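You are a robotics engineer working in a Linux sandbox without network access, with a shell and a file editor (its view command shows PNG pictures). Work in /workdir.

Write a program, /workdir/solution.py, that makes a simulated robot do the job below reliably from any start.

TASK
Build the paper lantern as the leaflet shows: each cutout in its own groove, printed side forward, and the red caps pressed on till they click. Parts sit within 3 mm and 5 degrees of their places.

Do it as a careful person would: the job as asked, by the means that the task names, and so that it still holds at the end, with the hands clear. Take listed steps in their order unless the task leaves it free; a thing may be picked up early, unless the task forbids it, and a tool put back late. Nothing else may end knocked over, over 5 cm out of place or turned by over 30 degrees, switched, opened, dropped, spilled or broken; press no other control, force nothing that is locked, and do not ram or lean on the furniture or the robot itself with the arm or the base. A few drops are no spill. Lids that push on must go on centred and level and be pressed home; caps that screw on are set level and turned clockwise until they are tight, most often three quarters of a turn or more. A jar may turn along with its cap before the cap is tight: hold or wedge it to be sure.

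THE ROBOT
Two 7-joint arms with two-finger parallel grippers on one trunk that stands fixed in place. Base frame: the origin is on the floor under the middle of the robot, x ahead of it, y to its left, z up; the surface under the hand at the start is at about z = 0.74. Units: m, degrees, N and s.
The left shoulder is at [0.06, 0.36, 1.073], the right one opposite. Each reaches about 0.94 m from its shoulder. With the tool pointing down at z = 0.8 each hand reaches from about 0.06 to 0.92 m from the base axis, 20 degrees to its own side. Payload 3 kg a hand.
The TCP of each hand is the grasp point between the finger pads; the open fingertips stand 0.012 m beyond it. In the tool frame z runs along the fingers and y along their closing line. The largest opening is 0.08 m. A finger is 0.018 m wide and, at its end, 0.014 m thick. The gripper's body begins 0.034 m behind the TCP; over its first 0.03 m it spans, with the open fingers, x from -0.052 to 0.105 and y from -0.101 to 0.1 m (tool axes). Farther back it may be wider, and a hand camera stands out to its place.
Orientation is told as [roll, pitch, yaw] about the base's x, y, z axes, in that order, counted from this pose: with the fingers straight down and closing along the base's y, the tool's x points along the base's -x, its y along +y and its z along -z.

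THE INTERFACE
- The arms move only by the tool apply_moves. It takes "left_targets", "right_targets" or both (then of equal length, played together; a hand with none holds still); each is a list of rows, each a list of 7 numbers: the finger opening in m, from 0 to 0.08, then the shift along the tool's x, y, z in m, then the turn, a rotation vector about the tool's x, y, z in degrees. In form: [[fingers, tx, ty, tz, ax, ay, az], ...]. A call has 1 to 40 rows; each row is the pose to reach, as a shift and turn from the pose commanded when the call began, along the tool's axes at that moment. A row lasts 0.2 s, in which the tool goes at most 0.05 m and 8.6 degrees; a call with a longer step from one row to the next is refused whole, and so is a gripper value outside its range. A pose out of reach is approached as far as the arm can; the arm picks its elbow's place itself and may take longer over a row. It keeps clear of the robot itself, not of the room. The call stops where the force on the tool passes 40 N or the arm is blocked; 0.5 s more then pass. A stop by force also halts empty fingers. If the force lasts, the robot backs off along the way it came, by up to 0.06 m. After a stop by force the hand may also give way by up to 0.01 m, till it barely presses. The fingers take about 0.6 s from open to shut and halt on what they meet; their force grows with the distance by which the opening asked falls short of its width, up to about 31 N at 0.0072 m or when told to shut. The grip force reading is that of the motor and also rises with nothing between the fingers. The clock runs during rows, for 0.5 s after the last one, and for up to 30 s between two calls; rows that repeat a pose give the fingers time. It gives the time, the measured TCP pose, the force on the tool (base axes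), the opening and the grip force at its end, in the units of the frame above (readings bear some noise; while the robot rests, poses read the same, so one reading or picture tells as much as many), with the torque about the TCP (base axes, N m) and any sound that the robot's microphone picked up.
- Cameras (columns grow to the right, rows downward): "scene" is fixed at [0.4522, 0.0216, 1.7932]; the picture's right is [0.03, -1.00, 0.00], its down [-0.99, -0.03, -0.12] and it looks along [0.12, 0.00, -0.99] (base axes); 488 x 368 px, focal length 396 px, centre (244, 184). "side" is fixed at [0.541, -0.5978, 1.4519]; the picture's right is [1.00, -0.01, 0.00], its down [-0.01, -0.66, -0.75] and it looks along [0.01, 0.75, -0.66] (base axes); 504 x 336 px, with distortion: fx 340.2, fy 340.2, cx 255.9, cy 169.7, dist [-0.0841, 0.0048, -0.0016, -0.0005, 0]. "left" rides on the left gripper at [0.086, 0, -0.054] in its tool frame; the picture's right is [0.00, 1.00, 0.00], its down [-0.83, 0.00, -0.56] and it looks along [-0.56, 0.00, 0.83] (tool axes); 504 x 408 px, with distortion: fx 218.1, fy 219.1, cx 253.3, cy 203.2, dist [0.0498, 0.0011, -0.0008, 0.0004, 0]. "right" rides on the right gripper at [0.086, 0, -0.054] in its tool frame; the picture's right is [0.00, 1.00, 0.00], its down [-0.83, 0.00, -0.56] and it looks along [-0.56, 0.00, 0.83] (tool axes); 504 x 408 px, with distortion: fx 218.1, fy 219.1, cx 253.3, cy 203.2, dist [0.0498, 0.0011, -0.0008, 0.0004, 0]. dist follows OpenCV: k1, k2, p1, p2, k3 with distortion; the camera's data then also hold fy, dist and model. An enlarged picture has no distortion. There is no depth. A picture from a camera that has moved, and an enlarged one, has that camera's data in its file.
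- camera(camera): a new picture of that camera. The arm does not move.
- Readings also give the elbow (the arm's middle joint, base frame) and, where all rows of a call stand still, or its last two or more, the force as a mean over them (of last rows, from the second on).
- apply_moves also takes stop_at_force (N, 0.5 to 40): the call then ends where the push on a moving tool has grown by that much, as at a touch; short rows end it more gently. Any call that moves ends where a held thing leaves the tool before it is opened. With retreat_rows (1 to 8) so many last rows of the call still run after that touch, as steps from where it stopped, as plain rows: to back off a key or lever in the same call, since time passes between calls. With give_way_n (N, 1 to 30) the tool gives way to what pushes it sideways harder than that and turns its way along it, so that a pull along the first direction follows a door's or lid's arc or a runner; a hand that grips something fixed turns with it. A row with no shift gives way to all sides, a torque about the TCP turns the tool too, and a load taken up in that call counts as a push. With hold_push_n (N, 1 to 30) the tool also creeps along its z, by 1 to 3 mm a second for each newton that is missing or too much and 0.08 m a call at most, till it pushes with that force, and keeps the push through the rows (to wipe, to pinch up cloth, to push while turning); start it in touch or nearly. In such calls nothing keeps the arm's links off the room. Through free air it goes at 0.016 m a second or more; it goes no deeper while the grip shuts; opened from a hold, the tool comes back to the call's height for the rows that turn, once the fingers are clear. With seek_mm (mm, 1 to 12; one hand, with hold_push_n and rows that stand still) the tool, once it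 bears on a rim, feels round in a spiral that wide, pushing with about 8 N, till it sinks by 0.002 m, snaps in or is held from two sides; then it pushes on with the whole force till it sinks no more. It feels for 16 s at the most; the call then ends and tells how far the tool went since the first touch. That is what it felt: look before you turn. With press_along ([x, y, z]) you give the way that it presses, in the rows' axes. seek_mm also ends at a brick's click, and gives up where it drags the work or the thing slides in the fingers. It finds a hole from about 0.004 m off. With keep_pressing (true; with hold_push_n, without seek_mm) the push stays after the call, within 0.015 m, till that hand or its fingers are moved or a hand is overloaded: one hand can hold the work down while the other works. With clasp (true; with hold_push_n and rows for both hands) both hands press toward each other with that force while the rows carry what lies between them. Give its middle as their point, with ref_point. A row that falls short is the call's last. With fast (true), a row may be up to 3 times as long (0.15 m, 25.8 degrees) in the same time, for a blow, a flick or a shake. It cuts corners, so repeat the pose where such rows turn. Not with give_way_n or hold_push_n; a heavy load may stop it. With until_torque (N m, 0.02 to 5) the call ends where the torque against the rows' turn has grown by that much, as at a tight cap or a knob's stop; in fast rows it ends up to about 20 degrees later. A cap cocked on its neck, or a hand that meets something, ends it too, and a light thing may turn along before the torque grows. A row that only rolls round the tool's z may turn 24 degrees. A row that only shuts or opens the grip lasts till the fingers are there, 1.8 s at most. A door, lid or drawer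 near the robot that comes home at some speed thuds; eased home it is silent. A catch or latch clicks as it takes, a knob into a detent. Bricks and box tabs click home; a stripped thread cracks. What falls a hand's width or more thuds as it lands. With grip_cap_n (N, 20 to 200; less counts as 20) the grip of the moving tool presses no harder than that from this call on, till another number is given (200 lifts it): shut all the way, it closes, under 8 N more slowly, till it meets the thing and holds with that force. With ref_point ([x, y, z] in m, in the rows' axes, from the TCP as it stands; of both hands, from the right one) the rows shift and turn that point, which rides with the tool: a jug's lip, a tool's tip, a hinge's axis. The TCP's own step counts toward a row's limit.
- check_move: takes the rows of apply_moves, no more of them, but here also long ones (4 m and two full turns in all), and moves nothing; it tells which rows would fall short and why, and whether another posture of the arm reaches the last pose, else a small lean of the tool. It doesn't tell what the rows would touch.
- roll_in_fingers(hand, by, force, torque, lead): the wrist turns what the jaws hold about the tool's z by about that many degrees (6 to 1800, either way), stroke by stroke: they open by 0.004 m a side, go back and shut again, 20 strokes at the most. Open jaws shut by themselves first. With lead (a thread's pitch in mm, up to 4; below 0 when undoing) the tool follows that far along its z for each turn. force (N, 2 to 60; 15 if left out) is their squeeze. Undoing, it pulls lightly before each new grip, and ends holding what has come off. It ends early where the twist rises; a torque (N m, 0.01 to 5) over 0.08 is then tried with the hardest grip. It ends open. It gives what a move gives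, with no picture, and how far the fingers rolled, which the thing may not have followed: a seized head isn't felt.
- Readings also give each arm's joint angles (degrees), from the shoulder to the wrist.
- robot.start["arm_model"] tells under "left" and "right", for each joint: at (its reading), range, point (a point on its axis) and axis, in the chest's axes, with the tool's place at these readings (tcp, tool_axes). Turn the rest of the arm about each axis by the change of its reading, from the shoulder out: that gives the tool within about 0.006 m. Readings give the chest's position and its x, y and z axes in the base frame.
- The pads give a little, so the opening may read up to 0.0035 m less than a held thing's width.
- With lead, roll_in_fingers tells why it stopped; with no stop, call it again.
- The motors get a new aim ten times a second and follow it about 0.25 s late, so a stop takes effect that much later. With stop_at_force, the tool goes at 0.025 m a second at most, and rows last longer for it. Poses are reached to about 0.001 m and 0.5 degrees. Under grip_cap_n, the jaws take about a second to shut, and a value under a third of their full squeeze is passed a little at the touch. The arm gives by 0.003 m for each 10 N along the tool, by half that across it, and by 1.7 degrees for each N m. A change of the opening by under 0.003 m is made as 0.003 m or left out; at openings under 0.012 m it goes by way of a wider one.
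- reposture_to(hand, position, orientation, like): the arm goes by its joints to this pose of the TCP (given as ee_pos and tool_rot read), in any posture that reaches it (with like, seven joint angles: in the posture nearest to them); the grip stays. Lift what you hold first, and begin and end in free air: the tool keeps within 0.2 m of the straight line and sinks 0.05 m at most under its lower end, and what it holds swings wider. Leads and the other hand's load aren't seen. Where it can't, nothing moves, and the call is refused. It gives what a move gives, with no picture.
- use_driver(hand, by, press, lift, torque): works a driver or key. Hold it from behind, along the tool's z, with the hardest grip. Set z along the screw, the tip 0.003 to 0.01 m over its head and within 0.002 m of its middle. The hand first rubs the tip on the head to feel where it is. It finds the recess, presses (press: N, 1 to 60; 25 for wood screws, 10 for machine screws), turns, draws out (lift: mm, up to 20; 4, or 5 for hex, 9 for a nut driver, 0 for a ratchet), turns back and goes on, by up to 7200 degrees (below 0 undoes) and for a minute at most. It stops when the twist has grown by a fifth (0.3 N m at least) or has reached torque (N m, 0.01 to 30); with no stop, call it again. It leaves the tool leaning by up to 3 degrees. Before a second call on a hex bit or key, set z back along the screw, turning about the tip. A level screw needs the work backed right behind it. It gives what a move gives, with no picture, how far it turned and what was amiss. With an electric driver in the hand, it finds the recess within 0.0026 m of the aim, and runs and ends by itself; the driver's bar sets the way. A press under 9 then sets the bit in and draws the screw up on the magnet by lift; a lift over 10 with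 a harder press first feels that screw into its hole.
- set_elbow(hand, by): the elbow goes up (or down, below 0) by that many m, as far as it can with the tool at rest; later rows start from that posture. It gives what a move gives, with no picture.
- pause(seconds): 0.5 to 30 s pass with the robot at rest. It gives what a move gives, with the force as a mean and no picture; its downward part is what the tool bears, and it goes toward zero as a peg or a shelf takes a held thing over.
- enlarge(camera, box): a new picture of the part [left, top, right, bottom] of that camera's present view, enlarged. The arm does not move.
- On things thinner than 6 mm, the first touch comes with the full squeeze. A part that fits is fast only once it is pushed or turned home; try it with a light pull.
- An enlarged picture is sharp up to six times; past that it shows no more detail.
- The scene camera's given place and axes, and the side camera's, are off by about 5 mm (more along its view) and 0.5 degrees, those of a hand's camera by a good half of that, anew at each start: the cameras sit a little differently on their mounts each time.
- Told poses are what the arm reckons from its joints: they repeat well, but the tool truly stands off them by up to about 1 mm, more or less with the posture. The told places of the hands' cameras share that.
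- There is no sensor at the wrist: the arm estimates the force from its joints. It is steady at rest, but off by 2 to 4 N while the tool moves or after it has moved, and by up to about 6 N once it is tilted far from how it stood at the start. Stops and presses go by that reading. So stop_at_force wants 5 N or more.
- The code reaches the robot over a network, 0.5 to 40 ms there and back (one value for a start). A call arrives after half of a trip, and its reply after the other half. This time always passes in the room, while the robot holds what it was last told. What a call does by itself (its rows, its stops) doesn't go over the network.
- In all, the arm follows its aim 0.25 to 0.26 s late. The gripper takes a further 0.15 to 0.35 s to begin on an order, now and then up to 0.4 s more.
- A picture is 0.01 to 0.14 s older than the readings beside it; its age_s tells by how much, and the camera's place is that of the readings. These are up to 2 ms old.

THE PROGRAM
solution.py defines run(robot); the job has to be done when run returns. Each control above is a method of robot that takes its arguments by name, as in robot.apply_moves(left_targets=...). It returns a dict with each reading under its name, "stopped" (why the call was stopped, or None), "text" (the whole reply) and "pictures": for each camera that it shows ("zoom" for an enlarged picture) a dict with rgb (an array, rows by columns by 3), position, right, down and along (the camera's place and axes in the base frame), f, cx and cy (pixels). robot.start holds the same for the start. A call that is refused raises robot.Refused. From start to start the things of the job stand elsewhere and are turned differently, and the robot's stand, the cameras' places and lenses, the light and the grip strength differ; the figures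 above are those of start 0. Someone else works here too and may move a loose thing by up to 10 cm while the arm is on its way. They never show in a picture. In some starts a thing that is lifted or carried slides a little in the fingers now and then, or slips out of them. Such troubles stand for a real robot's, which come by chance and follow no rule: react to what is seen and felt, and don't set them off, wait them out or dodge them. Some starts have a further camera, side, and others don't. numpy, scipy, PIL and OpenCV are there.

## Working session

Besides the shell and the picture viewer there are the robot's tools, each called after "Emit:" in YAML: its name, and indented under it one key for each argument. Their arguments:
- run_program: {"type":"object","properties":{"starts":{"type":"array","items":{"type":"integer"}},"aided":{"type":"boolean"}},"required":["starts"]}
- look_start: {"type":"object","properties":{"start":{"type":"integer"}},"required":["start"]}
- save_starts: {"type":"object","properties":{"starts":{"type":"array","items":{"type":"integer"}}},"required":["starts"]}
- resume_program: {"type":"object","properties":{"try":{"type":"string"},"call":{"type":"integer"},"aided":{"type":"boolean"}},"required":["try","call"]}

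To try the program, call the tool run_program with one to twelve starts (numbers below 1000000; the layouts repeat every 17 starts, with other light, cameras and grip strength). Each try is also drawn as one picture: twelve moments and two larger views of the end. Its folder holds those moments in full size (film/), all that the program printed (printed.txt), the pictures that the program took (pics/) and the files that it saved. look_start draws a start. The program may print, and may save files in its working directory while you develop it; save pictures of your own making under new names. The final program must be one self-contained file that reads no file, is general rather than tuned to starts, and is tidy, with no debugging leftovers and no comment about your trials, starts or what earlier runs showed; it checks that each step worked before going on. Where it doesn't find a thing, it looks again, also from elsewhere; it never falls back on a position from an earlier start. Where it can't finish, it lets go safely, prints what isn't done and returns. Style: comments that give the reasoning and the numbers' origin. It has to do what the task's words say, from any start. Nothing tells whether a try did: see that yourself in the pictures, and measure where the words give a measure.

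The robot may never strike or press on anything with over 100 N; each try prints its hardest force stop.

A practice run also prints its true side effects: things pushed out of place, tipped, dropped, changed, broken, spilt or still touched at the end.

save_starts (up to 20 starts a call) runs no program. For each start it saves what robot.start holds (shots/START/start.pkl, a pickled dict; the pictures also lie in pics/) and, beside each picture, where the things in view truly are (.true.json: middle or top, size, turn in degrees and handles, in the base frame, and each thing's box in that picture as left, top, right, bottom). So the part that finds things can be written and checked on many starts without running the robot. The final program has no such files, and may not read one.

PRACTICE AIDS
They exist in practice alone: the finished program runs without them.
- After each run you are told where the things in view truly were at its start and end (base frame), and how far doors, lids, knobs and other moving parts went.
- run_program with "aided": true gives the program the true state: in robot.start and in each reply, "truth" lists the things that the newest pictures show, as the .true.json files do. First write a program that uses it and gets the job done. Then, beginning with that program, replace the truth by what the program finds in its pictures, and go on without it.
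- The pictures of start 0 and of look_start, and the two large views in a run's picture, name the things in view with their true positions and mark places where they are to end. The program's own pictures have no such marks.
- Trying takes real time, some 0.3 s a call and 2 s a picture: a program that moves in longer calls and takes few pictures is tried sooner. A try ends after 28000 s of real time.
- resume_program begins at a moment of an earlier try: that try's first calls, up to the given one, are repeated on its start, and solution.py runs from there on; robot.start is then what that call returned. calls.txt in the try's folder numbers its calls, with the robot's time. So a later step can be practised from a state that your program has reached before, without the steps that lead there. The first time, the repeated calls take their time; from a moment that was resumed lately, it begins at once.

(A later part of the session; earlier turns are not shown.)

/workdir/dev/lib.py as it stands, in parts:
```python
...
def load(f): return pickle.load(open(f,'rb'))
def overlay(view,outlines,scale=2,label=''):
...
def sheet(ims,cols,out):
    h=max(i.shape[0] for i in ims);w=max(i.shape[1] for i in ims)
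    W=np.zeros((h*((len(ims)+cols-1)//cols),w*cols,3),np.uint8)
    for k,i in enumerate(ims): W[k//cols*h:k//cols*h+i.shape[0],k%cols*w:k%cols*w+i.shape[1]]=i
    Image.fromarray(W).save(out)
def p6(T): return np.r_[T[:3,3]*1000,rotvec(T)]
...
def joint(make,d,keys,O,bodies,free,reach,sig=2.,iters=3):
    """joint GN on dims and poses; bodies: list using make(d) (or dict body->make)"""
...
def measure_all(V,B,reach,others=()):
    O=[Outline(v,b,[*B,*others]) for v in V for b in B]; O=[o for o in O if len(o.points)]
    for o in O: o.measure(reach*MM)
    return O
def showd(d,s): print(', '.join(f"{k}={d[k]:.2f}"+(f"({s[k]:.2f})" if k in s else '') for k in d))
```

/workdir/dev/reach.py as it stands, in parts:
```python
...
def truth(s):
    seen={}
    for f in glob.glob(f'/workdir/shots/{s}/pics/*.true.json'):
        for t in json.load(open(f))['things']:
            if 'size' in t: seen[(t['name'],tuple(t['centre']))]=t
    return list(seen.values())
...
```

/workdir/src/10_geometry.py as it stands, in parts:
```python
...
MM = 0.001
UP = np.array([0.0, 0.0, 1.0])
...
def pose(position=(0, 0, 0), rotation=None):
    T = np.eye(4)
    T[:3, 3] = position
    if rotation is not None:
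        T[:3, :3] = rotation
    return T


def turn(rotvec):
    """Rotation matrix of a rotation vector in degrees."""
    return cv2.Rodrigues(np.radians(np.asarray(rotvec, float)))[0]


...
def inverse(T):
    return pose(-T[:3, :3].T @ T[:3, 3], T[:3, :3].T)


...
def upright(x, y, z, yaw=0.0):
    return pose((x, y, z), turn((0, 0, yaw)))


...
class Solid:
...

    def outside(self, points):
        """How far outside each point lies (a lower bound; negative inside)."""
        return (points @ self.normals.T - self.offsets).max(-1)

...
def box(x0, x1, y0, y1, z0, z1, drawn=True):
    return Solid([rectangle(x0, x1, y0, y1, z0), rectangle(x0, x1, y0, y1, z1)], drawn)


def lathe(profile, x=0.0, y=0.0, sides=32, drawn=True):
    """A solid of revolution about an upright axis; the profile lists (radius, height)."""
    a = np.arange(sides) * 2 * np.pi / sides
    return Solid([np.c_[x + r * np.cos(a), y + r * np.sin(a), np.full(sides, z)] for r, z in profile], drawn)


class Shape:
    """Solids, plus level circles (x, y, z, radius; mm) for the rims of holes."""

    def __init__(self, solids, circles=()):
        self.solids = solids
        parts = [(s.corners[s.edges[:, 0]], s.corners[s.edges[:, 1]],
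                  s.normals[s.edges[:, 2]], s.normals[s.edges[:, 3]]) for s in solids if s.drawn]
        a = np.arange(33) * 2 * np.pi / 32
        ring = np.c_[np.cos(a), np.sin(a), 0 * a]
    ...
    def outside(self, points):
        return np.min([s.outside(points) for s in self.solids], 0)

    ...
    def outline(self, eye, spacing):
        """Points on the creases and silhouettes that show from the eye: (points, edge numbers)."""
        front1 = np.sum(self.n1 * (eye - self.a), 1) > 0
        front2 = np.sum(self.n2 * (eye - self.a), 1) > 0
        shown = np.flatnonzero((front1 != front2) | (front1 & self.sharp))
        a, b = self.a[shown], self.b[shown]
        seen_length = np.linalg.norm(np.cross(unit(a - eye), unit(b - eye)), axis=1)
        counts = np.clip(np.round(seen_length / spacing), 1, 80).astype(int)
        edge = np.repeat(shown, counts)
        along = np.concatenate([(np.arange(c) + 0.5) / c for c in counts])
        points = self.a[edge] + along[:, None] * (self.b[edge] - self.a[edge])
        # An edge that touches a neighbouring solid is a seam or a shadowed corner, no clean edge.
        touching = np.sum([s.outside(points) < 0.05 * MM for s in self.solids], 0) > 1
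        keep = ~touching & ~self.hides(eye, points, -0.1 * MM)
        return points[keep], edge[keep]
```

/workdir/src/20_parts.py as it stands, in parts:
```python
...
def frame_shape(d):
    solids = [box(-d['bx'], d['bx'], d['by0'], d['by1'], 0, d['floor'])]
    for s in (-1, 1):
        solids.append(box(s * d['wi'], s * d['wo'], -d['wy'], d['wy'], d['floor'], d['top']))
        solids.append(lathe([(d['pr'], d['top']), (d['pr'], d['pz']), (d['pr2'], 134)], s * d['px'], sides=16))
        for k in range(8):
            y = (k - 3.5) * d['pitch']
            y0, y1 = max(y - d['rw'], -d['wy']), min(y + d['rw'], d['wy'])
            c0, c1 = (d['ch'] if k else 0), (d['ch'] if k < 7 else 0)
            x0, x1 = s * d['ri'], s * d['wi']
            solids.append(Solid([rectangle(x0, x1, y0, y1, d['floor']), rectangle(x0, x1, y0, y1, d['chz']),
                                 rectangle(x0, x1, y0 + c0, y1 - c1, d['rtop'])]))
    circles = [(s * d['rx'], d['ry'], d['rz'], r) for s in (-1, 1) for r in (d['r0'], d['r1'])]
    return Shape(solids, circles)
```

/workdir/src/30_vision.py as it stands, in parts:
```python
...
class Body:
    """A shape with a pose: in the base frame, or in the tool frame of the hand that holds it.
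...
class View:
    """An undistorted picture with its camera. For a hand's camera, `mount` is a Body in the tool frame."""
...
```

View /workdir/v/a.png

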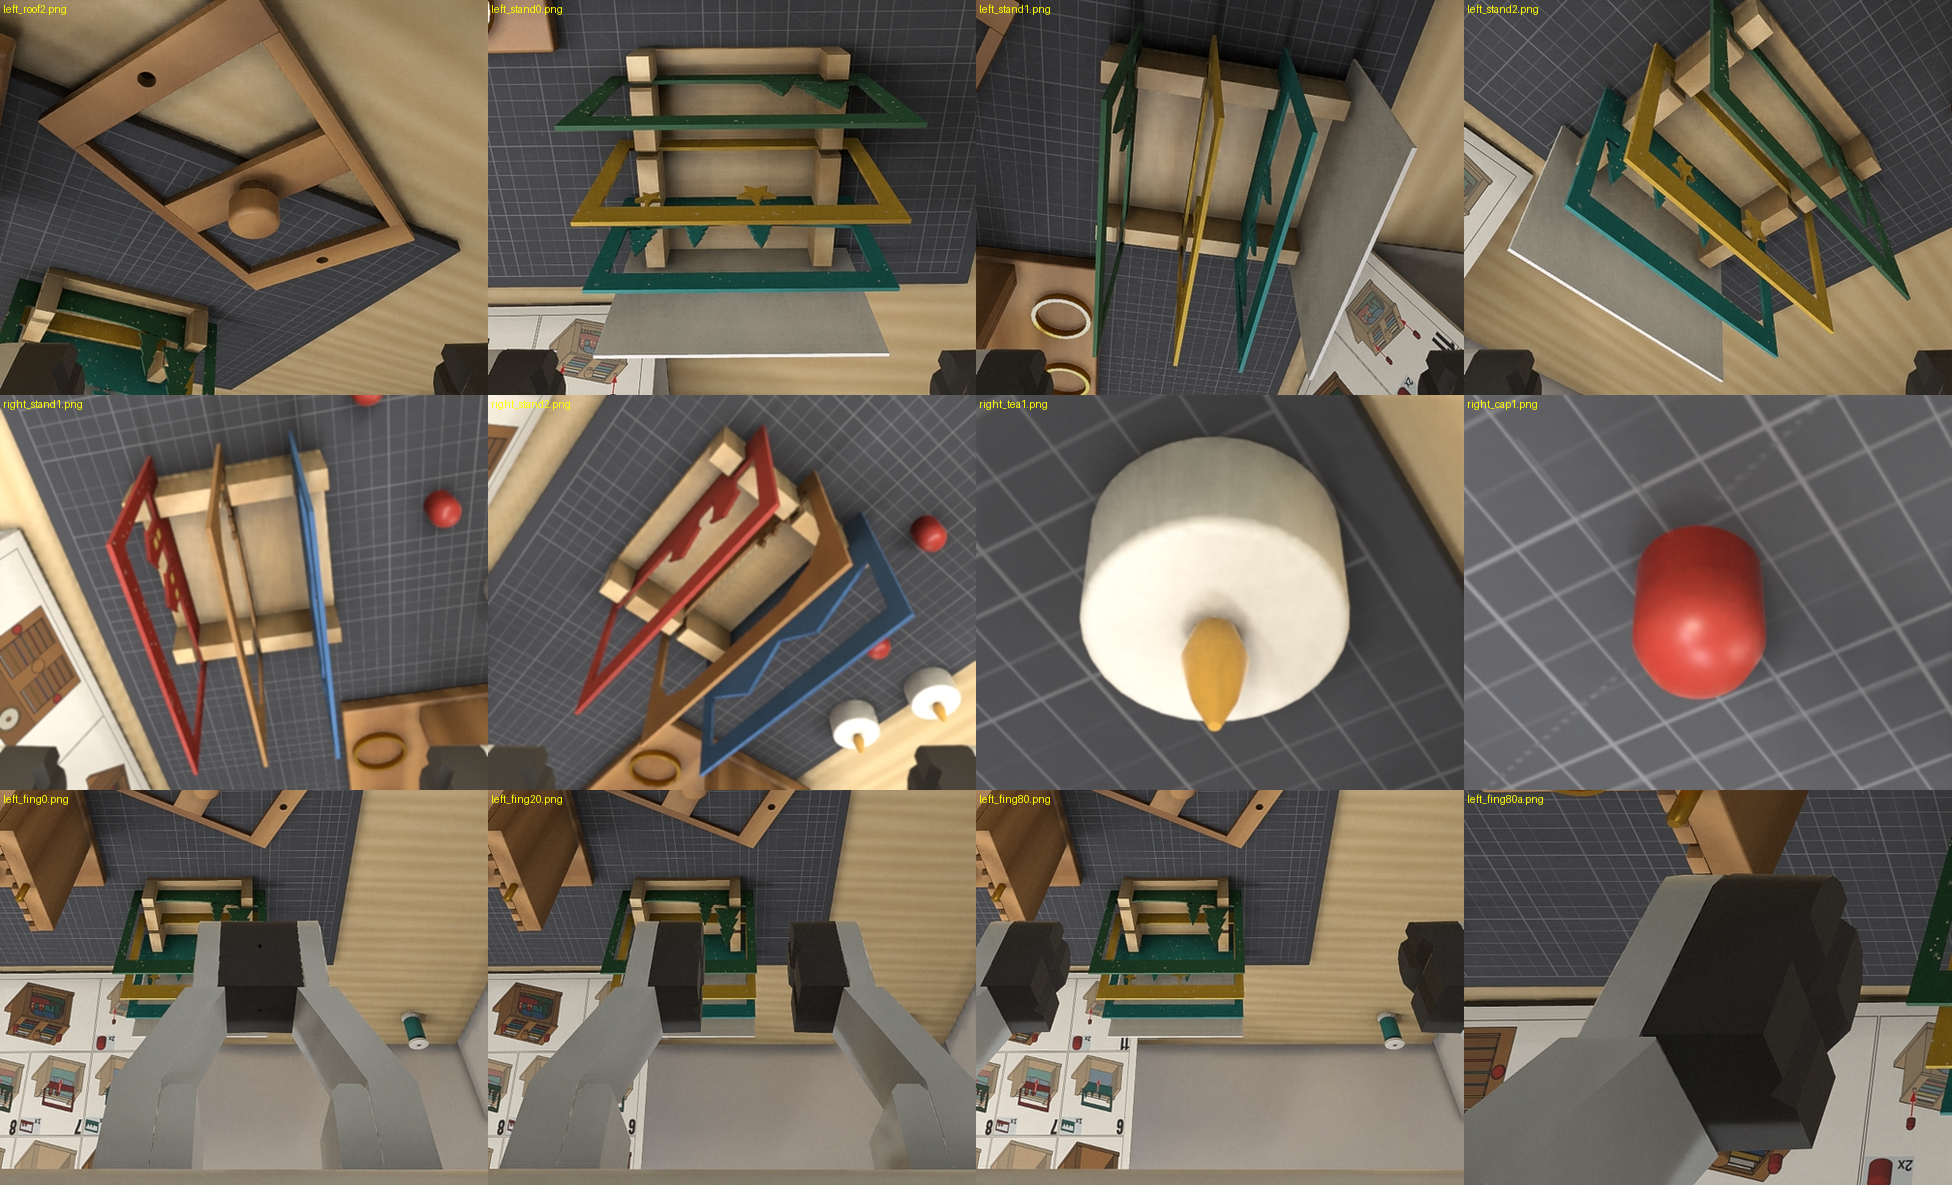

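```bash
cd /workdir; python3 - <<'E'
p='/workdir/src/10_geometry.py'; s=open(p).read()
a=s.index('class Shape:'); b=s.index('    def outside(self, points):\n        return np.min')
s=s[:a]+'''def circle(x, y, z, radius):
    """A level circle as a list of chords."""
    a = np.arange(33) * 2 * np.pi / 32
    points = np.c_[x + radius * np.cos(a), y + radius * np.sin(a), np.full(33, z)]
    return list(zip(points[:-1], points[1:]))


class Shape:
    """Solids, plus further lines (pairs of points, mm) such as the rims of holes."""

    def __init__(self, solids=(), lines=()):
        self.solids = list(solids)
        parts = [(s.corners[s.edges[:, 0]], s.corners[s.edges[:, 1]],
                  s.normals[s.edges[:, 2]], s.normals[s.edges[:, 3]]) for s in solids if s.drawn]
        ends = np.reshape(lines, (-1, 2, 3)) * MM
        # Two opposite faces make a line a silhouette from wherever it is seen.
        parts.append((ends[:, 0], ends[:, 1], np.tile(UP, (len(ends), 1)), np.tile(-UP, (len(ends), 1))))
        self.a, self.b, self.n1, self.n2 = (np.vstack(p) for p in zip(*parts))
        self.sharp = np.sum(self.n1 * self.n2, 1) < np.cos(np.radians(40))
        corners = np.vstack([s.corners for s in solids] + [self.a, self.b])
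        self.bounds = np.array(list(itertools.product(*zip(corners.min(0), corners.max(0)))))

'''+s[b:]
s=s.replace("touching = np.sum([s.outside(points) < 0.05 * MM for s in self.solids], 0) > 1","touching = sum((s.outside(points) < 0.05 * MM for s in self.solids), np.zeros(len(points))) > 1")
open(p,'w').write(s)
p='/workdir/src/20_parts.py'; s=open(p).read()
s=s.replace("circles = [(s * d['rx'], d['ry'], d['rz'], r) for s in (-1, 1) for r in (d['r0'], d['r1'])]","circles = [c for s in (-1, 1) for r in (d['r0'], d['r1']) for c in circle(s * d['rx'], d['ry'], d['rz'], r)]")
open(p,'w').write(s)
E
cat > dev/ba_rest.py <<'E'
exec(open('/workdir/dev/lib.py').read())
MT=load('/workdir/dev/mounts.pkl')
def views(run,h,names,free=True):
    m=Body(None,MT[run,h],(.3,.3,.3,.05,.05,.05)); V=[View(load(f'/workdir/runs/{run}/{h}_{n}.pkl'),m) for n in names]
    for v in V: v.carrier.slack=(.3,.3,.3,.03,.03,.03)
    return V,m
def roof(d):
    X,Y,t=d['X'],d['Y'],d['t']
    S=[box(s*d['xi'],s*X,-Y,Y,0,t) for s in(-1,1)]+[box(-d['xi'],d['xi'],s*d['yi'],s*Y,0,t) for s in(-1,1)]+[box(-d['xm'],d['xm'],-d['yi'],d['yi'],0,t)]
    S.append(lathe([(d['kr'],t),(d['kr'],d['kz']),(d['kr2'],30)]))
    return Shape(S,circle(d['hx'],0,t,d['hr'])+circle(-d['hx'],0,t,d['hr']))
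def tea(d): return Shape([lathe([(d['r'],0),(d['r'],d['h'])]),lathe([(d['f0'],d['h']),(d['f1'],d['z1']),(d['f2'],d['z2']),(d['f3'],39)],sides=16)])
def cap(d): return Shape([lathe([(d['r'],0),(d['r'],d['h']),(d['r1'],16),(d['r2'],18.7),(d['r3'],20)],sides=24)])
def card(d): return Shape([box(-d['X'],d['X'],-d['t'],d['t'],0,d['H'])])
def stand(n):
    def mk(d):
        L=20*n-4+d['dl']; S=[box(-d['X'],d['X'],-L,L,0,d['t'])]
        cuts=[-L]+[y for k in range(n) for y in ((k-(n-1)/2)*40-d['g'],(k-(n-1)/2)*40+d['g'])]+[L]
        for s in(-1,1):
            for a,b in zip(cuts[::2],cuts[1::2]): S.append(box(s*d['xi'],s*d['xo'],a,b,d['t'],d['H']))
        return Shape(S)
    return mk
def fing(w):
    def mk(d):
        L=[]
        for s in(-1,1):
            h=w/2; P=lambda x,y,z:(x,s*(h+y),z)
            L+=[(P(d['x1'],d['y1'],-3),P(d['x1'],d['y1'],8)),(P(d['x1'],d['y2'],-3),P(d['x1'],d['y2'],8)),
                (P(d['x3'],3,d['z3']),P(d['x3'],11,d['z3'])),(P(-8.8,2.5,d['z4']),P(-8.8,6.5,d['z4'])),
                (P(-7,d['y5'],d['z5']),P(7,d['y5b'],d['z5'])),(P(d['x6'],d['y6'],-7),P(d['x6b'],d['y6b'],-22)),
                (P(d['x7'],d['y7'],-7),P(d['x7b'],d['y7b'],-17)),(P(8.8,2.5,d['z9']),P(8.8,7,d['z9']))]
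        return Shape(lines=L)
    return mk
def run(name,make,d,sets,keys=None,reaches=(3,2,2,1.5,1,1,.6,.5),show=3,others=None):
    for reach in reaches:
        O=[];free=[];B=[]
        for V,bs,m in sets: O+=measure_all(V,bs,reach); free+=[b for b in bs if b.slack]+[m]+[v.carrier for v in V]; B+=bs
        BB=[b for b in B if callable(make) or id(b) in make]
        sg=joint(make,d,keys or list(d),O,BB,list({id(b):b for b in free}.values()),reach,sig=1.5)
    print(name);showd(d,sg)
    for V,bs,m in sets: print('   ',[p6(b.T) for b in bs][:5],p6(inverse(m.prior)@m.T))
    return [overlay(v,O,1.) for v in sets[-1][0][:show]]
ims=[]
RUNS=('006_start3','006_start20')
if 'roof' in sys.argv:
    d=dict(X=93,Y=57,t=5,xi=71,yi=48,xm=15,kr=12,kz=28,kr2=10,hx=83,hr=3.8); sets=[]
    for r in RUNS:
        V,m=views(r,'left',['roof0','roof1','roof2']); sets.append((V,[Body(roof(d),upright(.537,.258,.748,62),(3,3,.5,.3,.3,2))],m))
    ims+=run('roof',roof,d,sets,show=2)
    d=dict(r=18.5,h=19,f0=2.5,f1=4,z1=26,f2=2.8,z2=33,f3=.8); sets=[]
    for r in RUNS:
        T=load(f'/workdir/runs/{r}/truth.pkl'); V,m=views(r,'right',['tea0','tea1','tea2']); sets.append((V,[Body(tea(d),upright(*T['battery tealight'][0]['centre'][:2],.748),(3,3,.5,.1,.1,.01))],m))
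    ims+=run('tea',tea,d,sets,show=2)
    d=dict(r=9,h=11,r1=7.5,r2=4.6,r3=1.); sets=[]
    for r in RUNS:
        T=load(f'/workdir/runs/{r}/truth.pkl'); V,m=views(r,'right',['cap0','cap1','cap2'][r==RUNS[0]:]); sets.append((V,[Body(cap(d),upright(*T['pin cap'][0]['centre'][:2],.748),(3,3,.5,.1,.1,.01))],m))
    ims+=run('cap',cap,d,sets,show=2)
    d=dict(X=60,dl=0,t=6,g=1.6,xi=47,xo=60,H=32); dc=dict(X=75,t=1,H=104); sets=[];mk={};mc={}
    for r in RUNS:
        for h,n,x,y,nv in (('right',3,.735,-.2,3),('left',4,.755,.24,4)):
            V,m=views(r,h,[f'stand{i}' for i in range(nv)]); S=Body(stand(n)(d),upright(x,y,.748,-90),(3,3,.5,.2,.2,1)); mk[id(S)]=stand(n)
            C=[Body(card(dc),upright(x+(k-(n-1)/2)*.04,y,.754,-90)@pose(rotation=turn((-2 if (n,k)==(4,1) else 0,0,0))),(3,2,.5,2,.2,1)) for k in range(n)]
            for c in C: mc[id(c)]=card
            sets.append((V,[S]+C,m))
    run('card',mc,dc,sets,reaches=(2,1.5,1,.6))
    ims+=run('stand',mk,d,sets,reaches=(2,1.5,1,.6),show=2)
if 'fing' in sys.argv:
    d=dict(x1=8.8,y1=8.5,y2=13.5,x3=7.5,z3=11.5,z4=-4.7,y5=8,y5b=8,z5=-4.7,x6=9,y6=16.3,x6b=10.3,y6b=25,x7=-9,y7=9.3,x7b=-10,y7b=14.5,z9=-4.7); sets=[];mk={}
    for r in RUNS:
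        for h in ('right','left'):
            m=Body(None,MT[r,h],(.5,.5,.5,.05,.05,.05))
            for w,names in ((80,['fing80a','fing80b']),(0,['fing0','fing0z'])):
                V=[View(load(f'/workdir/runs/{r}/{h}_{n}.pkl'),m) for n in names]
                for v in V: v.carrier.slack=(1,1,1,1,1,1)
                B=Body(fing(w)(d),np.eye(4),None,hand=True); mk[id(B)]=fing(w); sets.append((V,[B],m))
    ims+=run('fing',mk,d,sets,keys=[k for k in d if k not in('x3','z5','x6','x7','x7b')],reaches=(1.5,1.5,1,1,.6,.4,.3))
    O=measure_all(sets[-2][0],sets[-2][1],.3); ims+=[overlay(v,O,1.) for v in sets[-2][0]]
sheet(ims,4,'/workdir/v/a.png')
E
time python3 dev/ba_rest.py roof fing | cut -c1-330
```

```text
roof
X=93.06(0.12), Y=56.77(0.08), t=6.92(0.05), xi=72.23(0.10), yi=49.17(0.07), xm=14.83(0.04), kr=13.02(0.05), kz=28.27(0.34), kr2=12.61(0.03), hx=83.07(0.11), hr=3.77(0.01)
    [array([537.96, 257.22, 746.69,  -0.12,   0.04,  62.24])] [-0.01  0.21 -0.61  0.    0.03 -0.  ]
    [array([536.7 , 257.7 , 747.14,  -0.22,   0.07,  62.49])] [-0.03  0.19 -0.32  0.02  0.02 -0.01]
tea
r=18.59(0.02), h=19.03(0.02), f0=2.48(0.05), f1=4.60(0.02), z1=26.11(0.11), f2=3.03(0.08), z2=33.30(0.23), f3=0.54(0.02)
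    [array([ 558.52, -145.01,  748.05,    0.2 ,    0.03,    0.  ])] [-0.15 -0.19 -0.19  0.07 -0.01  0.01]
    [array([ 557.92, -145.11,  748.04,    0.1 ,   -0.04,    0.  ])] [ 0.01 -0.21 -0.3   0.06  0.    0.01]
cap
r=9.04(0.02), h=14.32(0.10), r1=8.32(0.06), r2=6.83(0.03), r3=1.00(1.50)
    [array([ 610.6 , -213.02,  747.34,    0.03,   -0.03,   -0.  ])] [-0.05 -0.17 -0.51  0.02 -0.   -0.  ]
    [array([ 610.4 , -213.29,  747.61,    0.01,    0.04,    0.  ])] [-0.19 -0.01 -0.56 -0.01 -0.01  0.  ]
card
X=75.01(0.02), t=1.06(0.01), H=103.85(0.09)
    [array([ 735.26, -199.97,  747.92,    0.14,    0.1 ,  -90.  ]), array([ 695.16, -200.01,  754.07,    0.01,    0.1 ,  -89.97]), array([ 735.22, -200.04,  754.06,    0.  ,    0.08,  -89.98]), array([ 775.21, -200.11,  753.94,   -0.05,    0.06,  -90.  ])] [-0.07 -0.08 -0.04  0.03  0.01  0.01]
    [array([755.8 , 238.89, 747.79,   0.04,  -0.11, -89.91]), array([695.75, 238.86, 753.84,  -0.05,  -0.01, -89.98]), array([735.67, 238.87, 753.85,  -1.69,   1.67, -89.93]), array([775.73, 238.82, 753.65,  -0.1 ,   0.01, -89.97]), array([815.65, 238.93, 753.7 ,  -0.08,   0.07, -89.99])] [-0.05  0.24 -0.48  0.03 -0.02 -0.  ]
    [array([ 734.73, -200.  ,  747.89,    0.21,    0.21,  -90.02]), array([ 694.73, -200.02,  753.93,    0.07,    0.05,  -89.98]), array([ 734.78, -200.13,  753.96,    0.01,   -0.03,  -90.02]), array([ 774.8 , -200.12,  753.9 ,    0.04,   -0.01,  -90.03])] [-0.04 -0.   -0.13  0.01  0.02  0.01]
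    [array([754.41, 239.81, 748.  ,  -0.07,  -0.12, -89.72]), array([694.38, 239.58, 754.12,  -0.14,  -0.11, -89.75]), array([734.27, 239.72, 754.15,  -1.8 ,   1.56, -89.7 ]), array([774.38, 239.86, 753.91,  -0.18,  -0.12, -89.71]), array([814.29, 240.1 , 754.01,  -0.18,  -0.05, -89.74])] [-0.08 -0.01 -0.01  0.03 -0.01 -0.01]
stand
X=59.62(0.05), dl=-0.01(0.03), t=6.07(0.15), g=2.70(0.03), xi=47.96(0.02), xo=59.97(0.02), H=32.02(0.12)
    [array([ 735.25, -200.1 ,  747.9 ,    0.04,    0.01,  -89.99]), array([ 695.22, -200.02,  754.08,    0.02,    0.08,  -89.98]), array([ 735.27, -200.03,  754.08,    0.01,    0.07,  -89.99]), array([ 775.25, -200.06,  753.97,   -0.03,    0.06,  -90.  ])] [-0.04 -0.08 -0.02  0.02 -0.01  0.  ]
    [array([755.76, 238.88, 747.67,  -0.04,  -0.04, -89.96]), array([695.79, 238.89, 753.86,  -0.03,  -0.02, -89.99]), array([735.66, 238.91, 753.9 ,  -1.68,   1.69, -89.95]), array([775.76, 238.86, 753.69,  -0.07,   0.02, -89.97]), array([815.66, 238.96, 753.73,  -0.06,   0.08, -89.99])] [-0.1   0.23 -0.49  0.01 -0.    0.01]
    [array([ 734.84, -200.22,  747.92,    0.07,   -0.08,  -90.01]), array([ 694.81, -200.08,  753.93,    0.08,    0.03,  -89.98]), array([ 734.85, -200.16,  753.98,    0.03,   -0.05,  -90.03]), array([ 774.9 , -200.07,  753.9 ,    0.08,   -0.02,  -90.04])] [-0.   -0.01 -0.12 -0.   -0.    0.  ]
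    [array([754.38, 239.81, 747.92,  -0.13,  -0.12, -89.73]), array([694.4 , 239.6 , 754.13,  -0.14,  -0.12, -89.75]), array([734.29, 239.76, 754.18,  -1.78,   1.57, -89.71]), array([774.39, 239.9 , 753.94,  -0.17,  -0.1 , -89.71]), array([814.3 , 240.14, 754.05,  -0.17,  -0.05, -89.74])] [-0.11 -0.02 -0.01  0.02 -0.    0.  ]
fing
x1=9.56(0.15), y1=8.15(0.02), y2=12.96(0.02), x3=7.50, z3=12.25(0.12), z4=-3.68(0.08), y5=6.77(0.03), y5b=6.76(0.03), z5=-4.70, x6=9.00, y6=16.16(0.10), x6b=15.82(0.93), y6b=21.65(0.48), x7=-9.00, y7=9.65(0.06), x7b=-10.00, y7b=13.51(0.09), z9=-3.72(0.09)
    [array([0., 0., 0., 0., 0., 0.])] [ 0.   -0.53  2.45  0.02 -0.04 -0.02]
    [array([0., 0., 0., 0., 0., 0.])] [ 0.   -0.53  2.45  0.02 -0.04 -0.02]
    [array([0., 0., 0., 0., 0., 0.])] [ 0.11 -0.2   1.88  0.01 -0.01  0.  ]
    [array([0., 0., 0., 0., 0., 0.])] [ 0.11 -0.2   1.88  0.01 -0.01  0.  ]
    [array([0., 0., 0., 0., 0., 0.])] [ 0.08 -0.38  1.73  0.03 -0.03 -0.05]
    [array([0., 0., 0., 0., 0., 0.])] [ 0.08 -0.38  1.73  0.03 -0.03 -0.05]
    [array([0., 0., 0., 0., 0., 0.])] [ 0.12 -0.71  2.51  0.04 -0.01 -0.06]
    [array([0., 0., 0., 0., 0., 0.])] [ 0.12 -0.71  2.51  0.04 -0.01 -0.06]
real	0m7.419s
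user	0m11.778s
sys	0m0.183s
```

View /workdir/v/a.png

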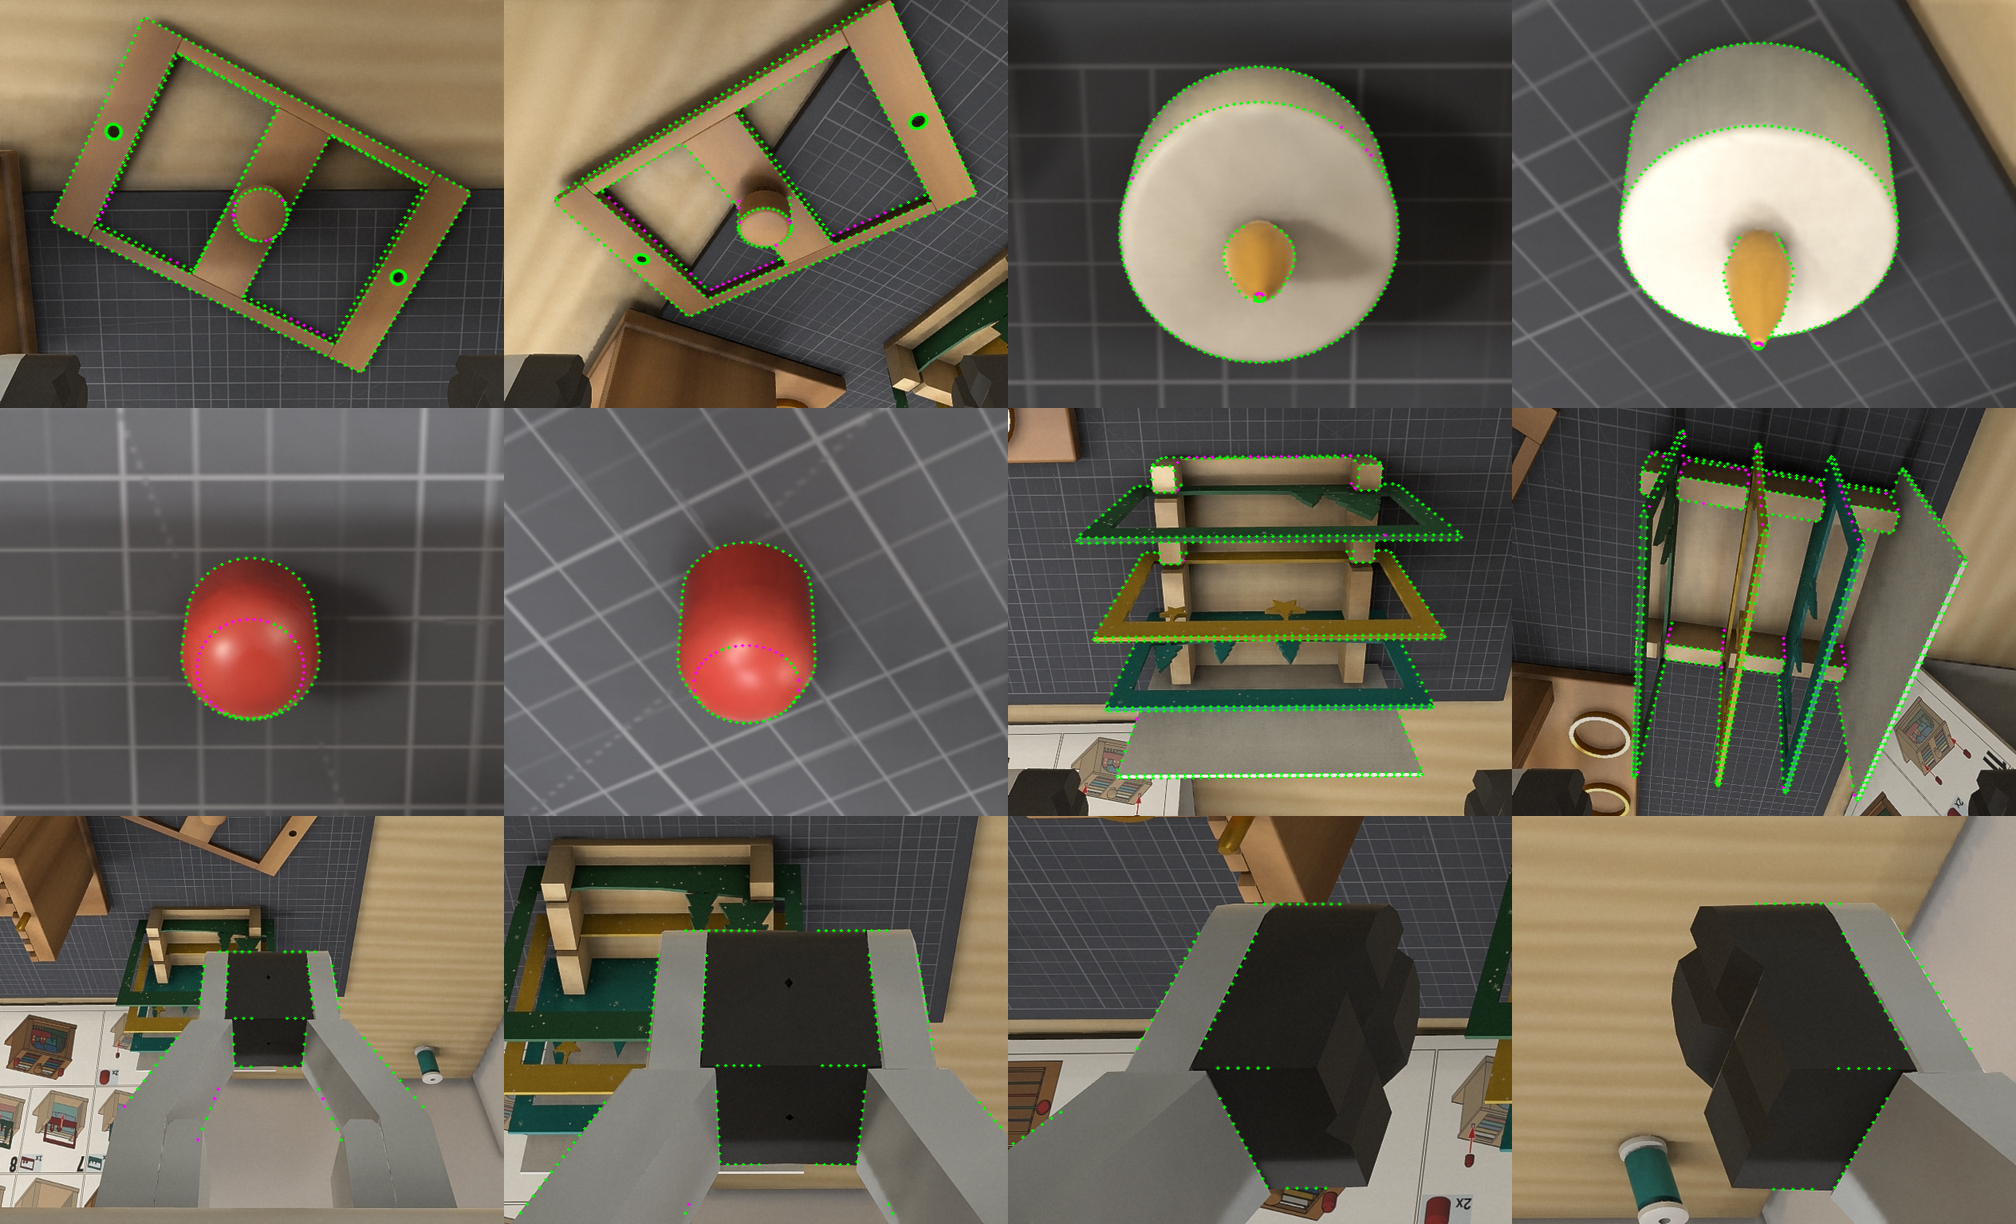

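```bash
cd /workdir; cat > dev/ba_fing.py <<'E'
s=open('/workdir/dev/ba_rest.py').read()
exec(s[:s.index("ims=[]")])
ims=[];RUNS=('006_start3','006_start20')
def fing(key):
    def mk(d):
        L=[]
        for s in(-1,1):
            h=d[key]; P=lambda x,y,z:(x,s*(h+y),z)
            L+=[(P(d['x1'],d['y1'],-3),P(d['x1'],d['y1'],8)),(P(d['x1'],d['y2'],-3),P(d['x1'],d['y2'],8)),
                (P(7.5,3,d['z3']),P(7.5,11,d['z3'])),(P(-d['x1'],2.5,d['z4']),P(-d['x1'],6,d['z4'])),
                (P(-7,d['y5'],d['z9']),P(7,d['y5'],d['z9'])),(P(9,d['y6'],-7),P(10,d['y6b'],-18)),
                (P(-9,d['y7'],-7),P(-9.5,d['y7b'],-14)),(P(d['x1'],2.5,d['z9']),P(d['x1'],6,d['z9']))]
        return Shape(lines=L)
    return mk
d=dict(x1=8.8,y1=8.3,y2=13.2,z3=11.5,z4=-4.5,y5=7,y6=16.3,y6b=22,y7=9.6,y7b=12.5,z9=-4.5,h80=40.,h0=0.,h20=10.); sets=[];mk={}
for r in RUNS:
    for h in ('right','left'):
        m=Body(None,MT[r,h],(.3,.2,.2,.05,.05,.05))
        for w,names in ((80,['fing80a','fing80b']),(20,['fing20']),(0,['fing0','fing0z'])):
            V=[View(load(f'/workdir/runs/{r}/{h}_{n}.pkl'),m) for n in names]
            for v in V: v.carrier.slack=(1,1,1,1,1,1)
            B=Body(fing(f'h{w}')(d),np.eye(4),None,hand=True); mk[id(B)]=fing(f'h{w}'); sets.append((V,[B],m))
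ims+=run('fing',mk,d,sets,reaches=(1.5,1.5,1,1,.6,.4,.3))
def cap(d): return Shape([lathe([(9,0),(9,d['h']),(d['r1'],16.3),(d['r2'],18.3),(d['r3'],19.5),(d['r4'],20)],sides=24)])
d=dict(h=13.5,r1=8.3,r2=7,r3=5,r4=2.5); sets=[]
for r in RUNS:
    T=load(f'/workdir/runs/{r}/truth.pkl'); V,m=views(r,'right',['cap0','cap1','cap2'][r==RUNS[0]:]); sets.append((V,[Body(cap(d),upright(*T['pin cap'][0]['centre'][:2],.748),(3,3,.5,.1,.1,.01))],m))
ims+=run('cap',cap,d,sets,show=2)
E
python3 dev/ba_fing.py | cut -c1-330 | uniq
```

```text
fing
x1=8.92(0.09), y1=8.86(0.48), y2=13.76(0.48), z3=10.82(0.14), z4=-5.23(0.13), y5=7.58(0.48), y6=15.91(0.48), y6b=22.22(0.48), y7=8.16(0.48), y7b=12.22(0.48), z9=-5.36(0.13), h80=40.23(0.48), h0=-0.58(0.48), h20=10.48(0.48)
    [array([0., 0., 0., 0., 0., 0.])] [ 0.04 -0.07  0.26  0.02 -0.04 -0.04]
    [array([0., 0., 0., 0., 0., 0.])] [ 0.1   0.25 -0.18 -0.02  0.01 -0.  ]
    [array([0., 0., 0., 0., 0., 0.])] [ 0.09  0.01 -0.44 -0.01 -0.03 -0.08]
    [array([0., 0., 0., 0., 0., 0.])] [ 0.03 -0.19  0.37  0.05  0.02 -0.06]
cap
h=14.12(0.10), r1=8.02(0.05), r2=6.81(0.06), r3=5.00(1.50), r4=2.50(1.50)
    [array([ 610.23, -212.99,  748.13,   -0.  ,    0.  ,    0.  ])] [ 0.   -0.04  0.02  0.   -0.   -0.  ]
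    [array([ 610.12, -213.32,  748.23,    0.01,   -0.01,    0.  ])] [-0.17  0.07 -0.06 -0.01 -0.02 -0.  ]
```

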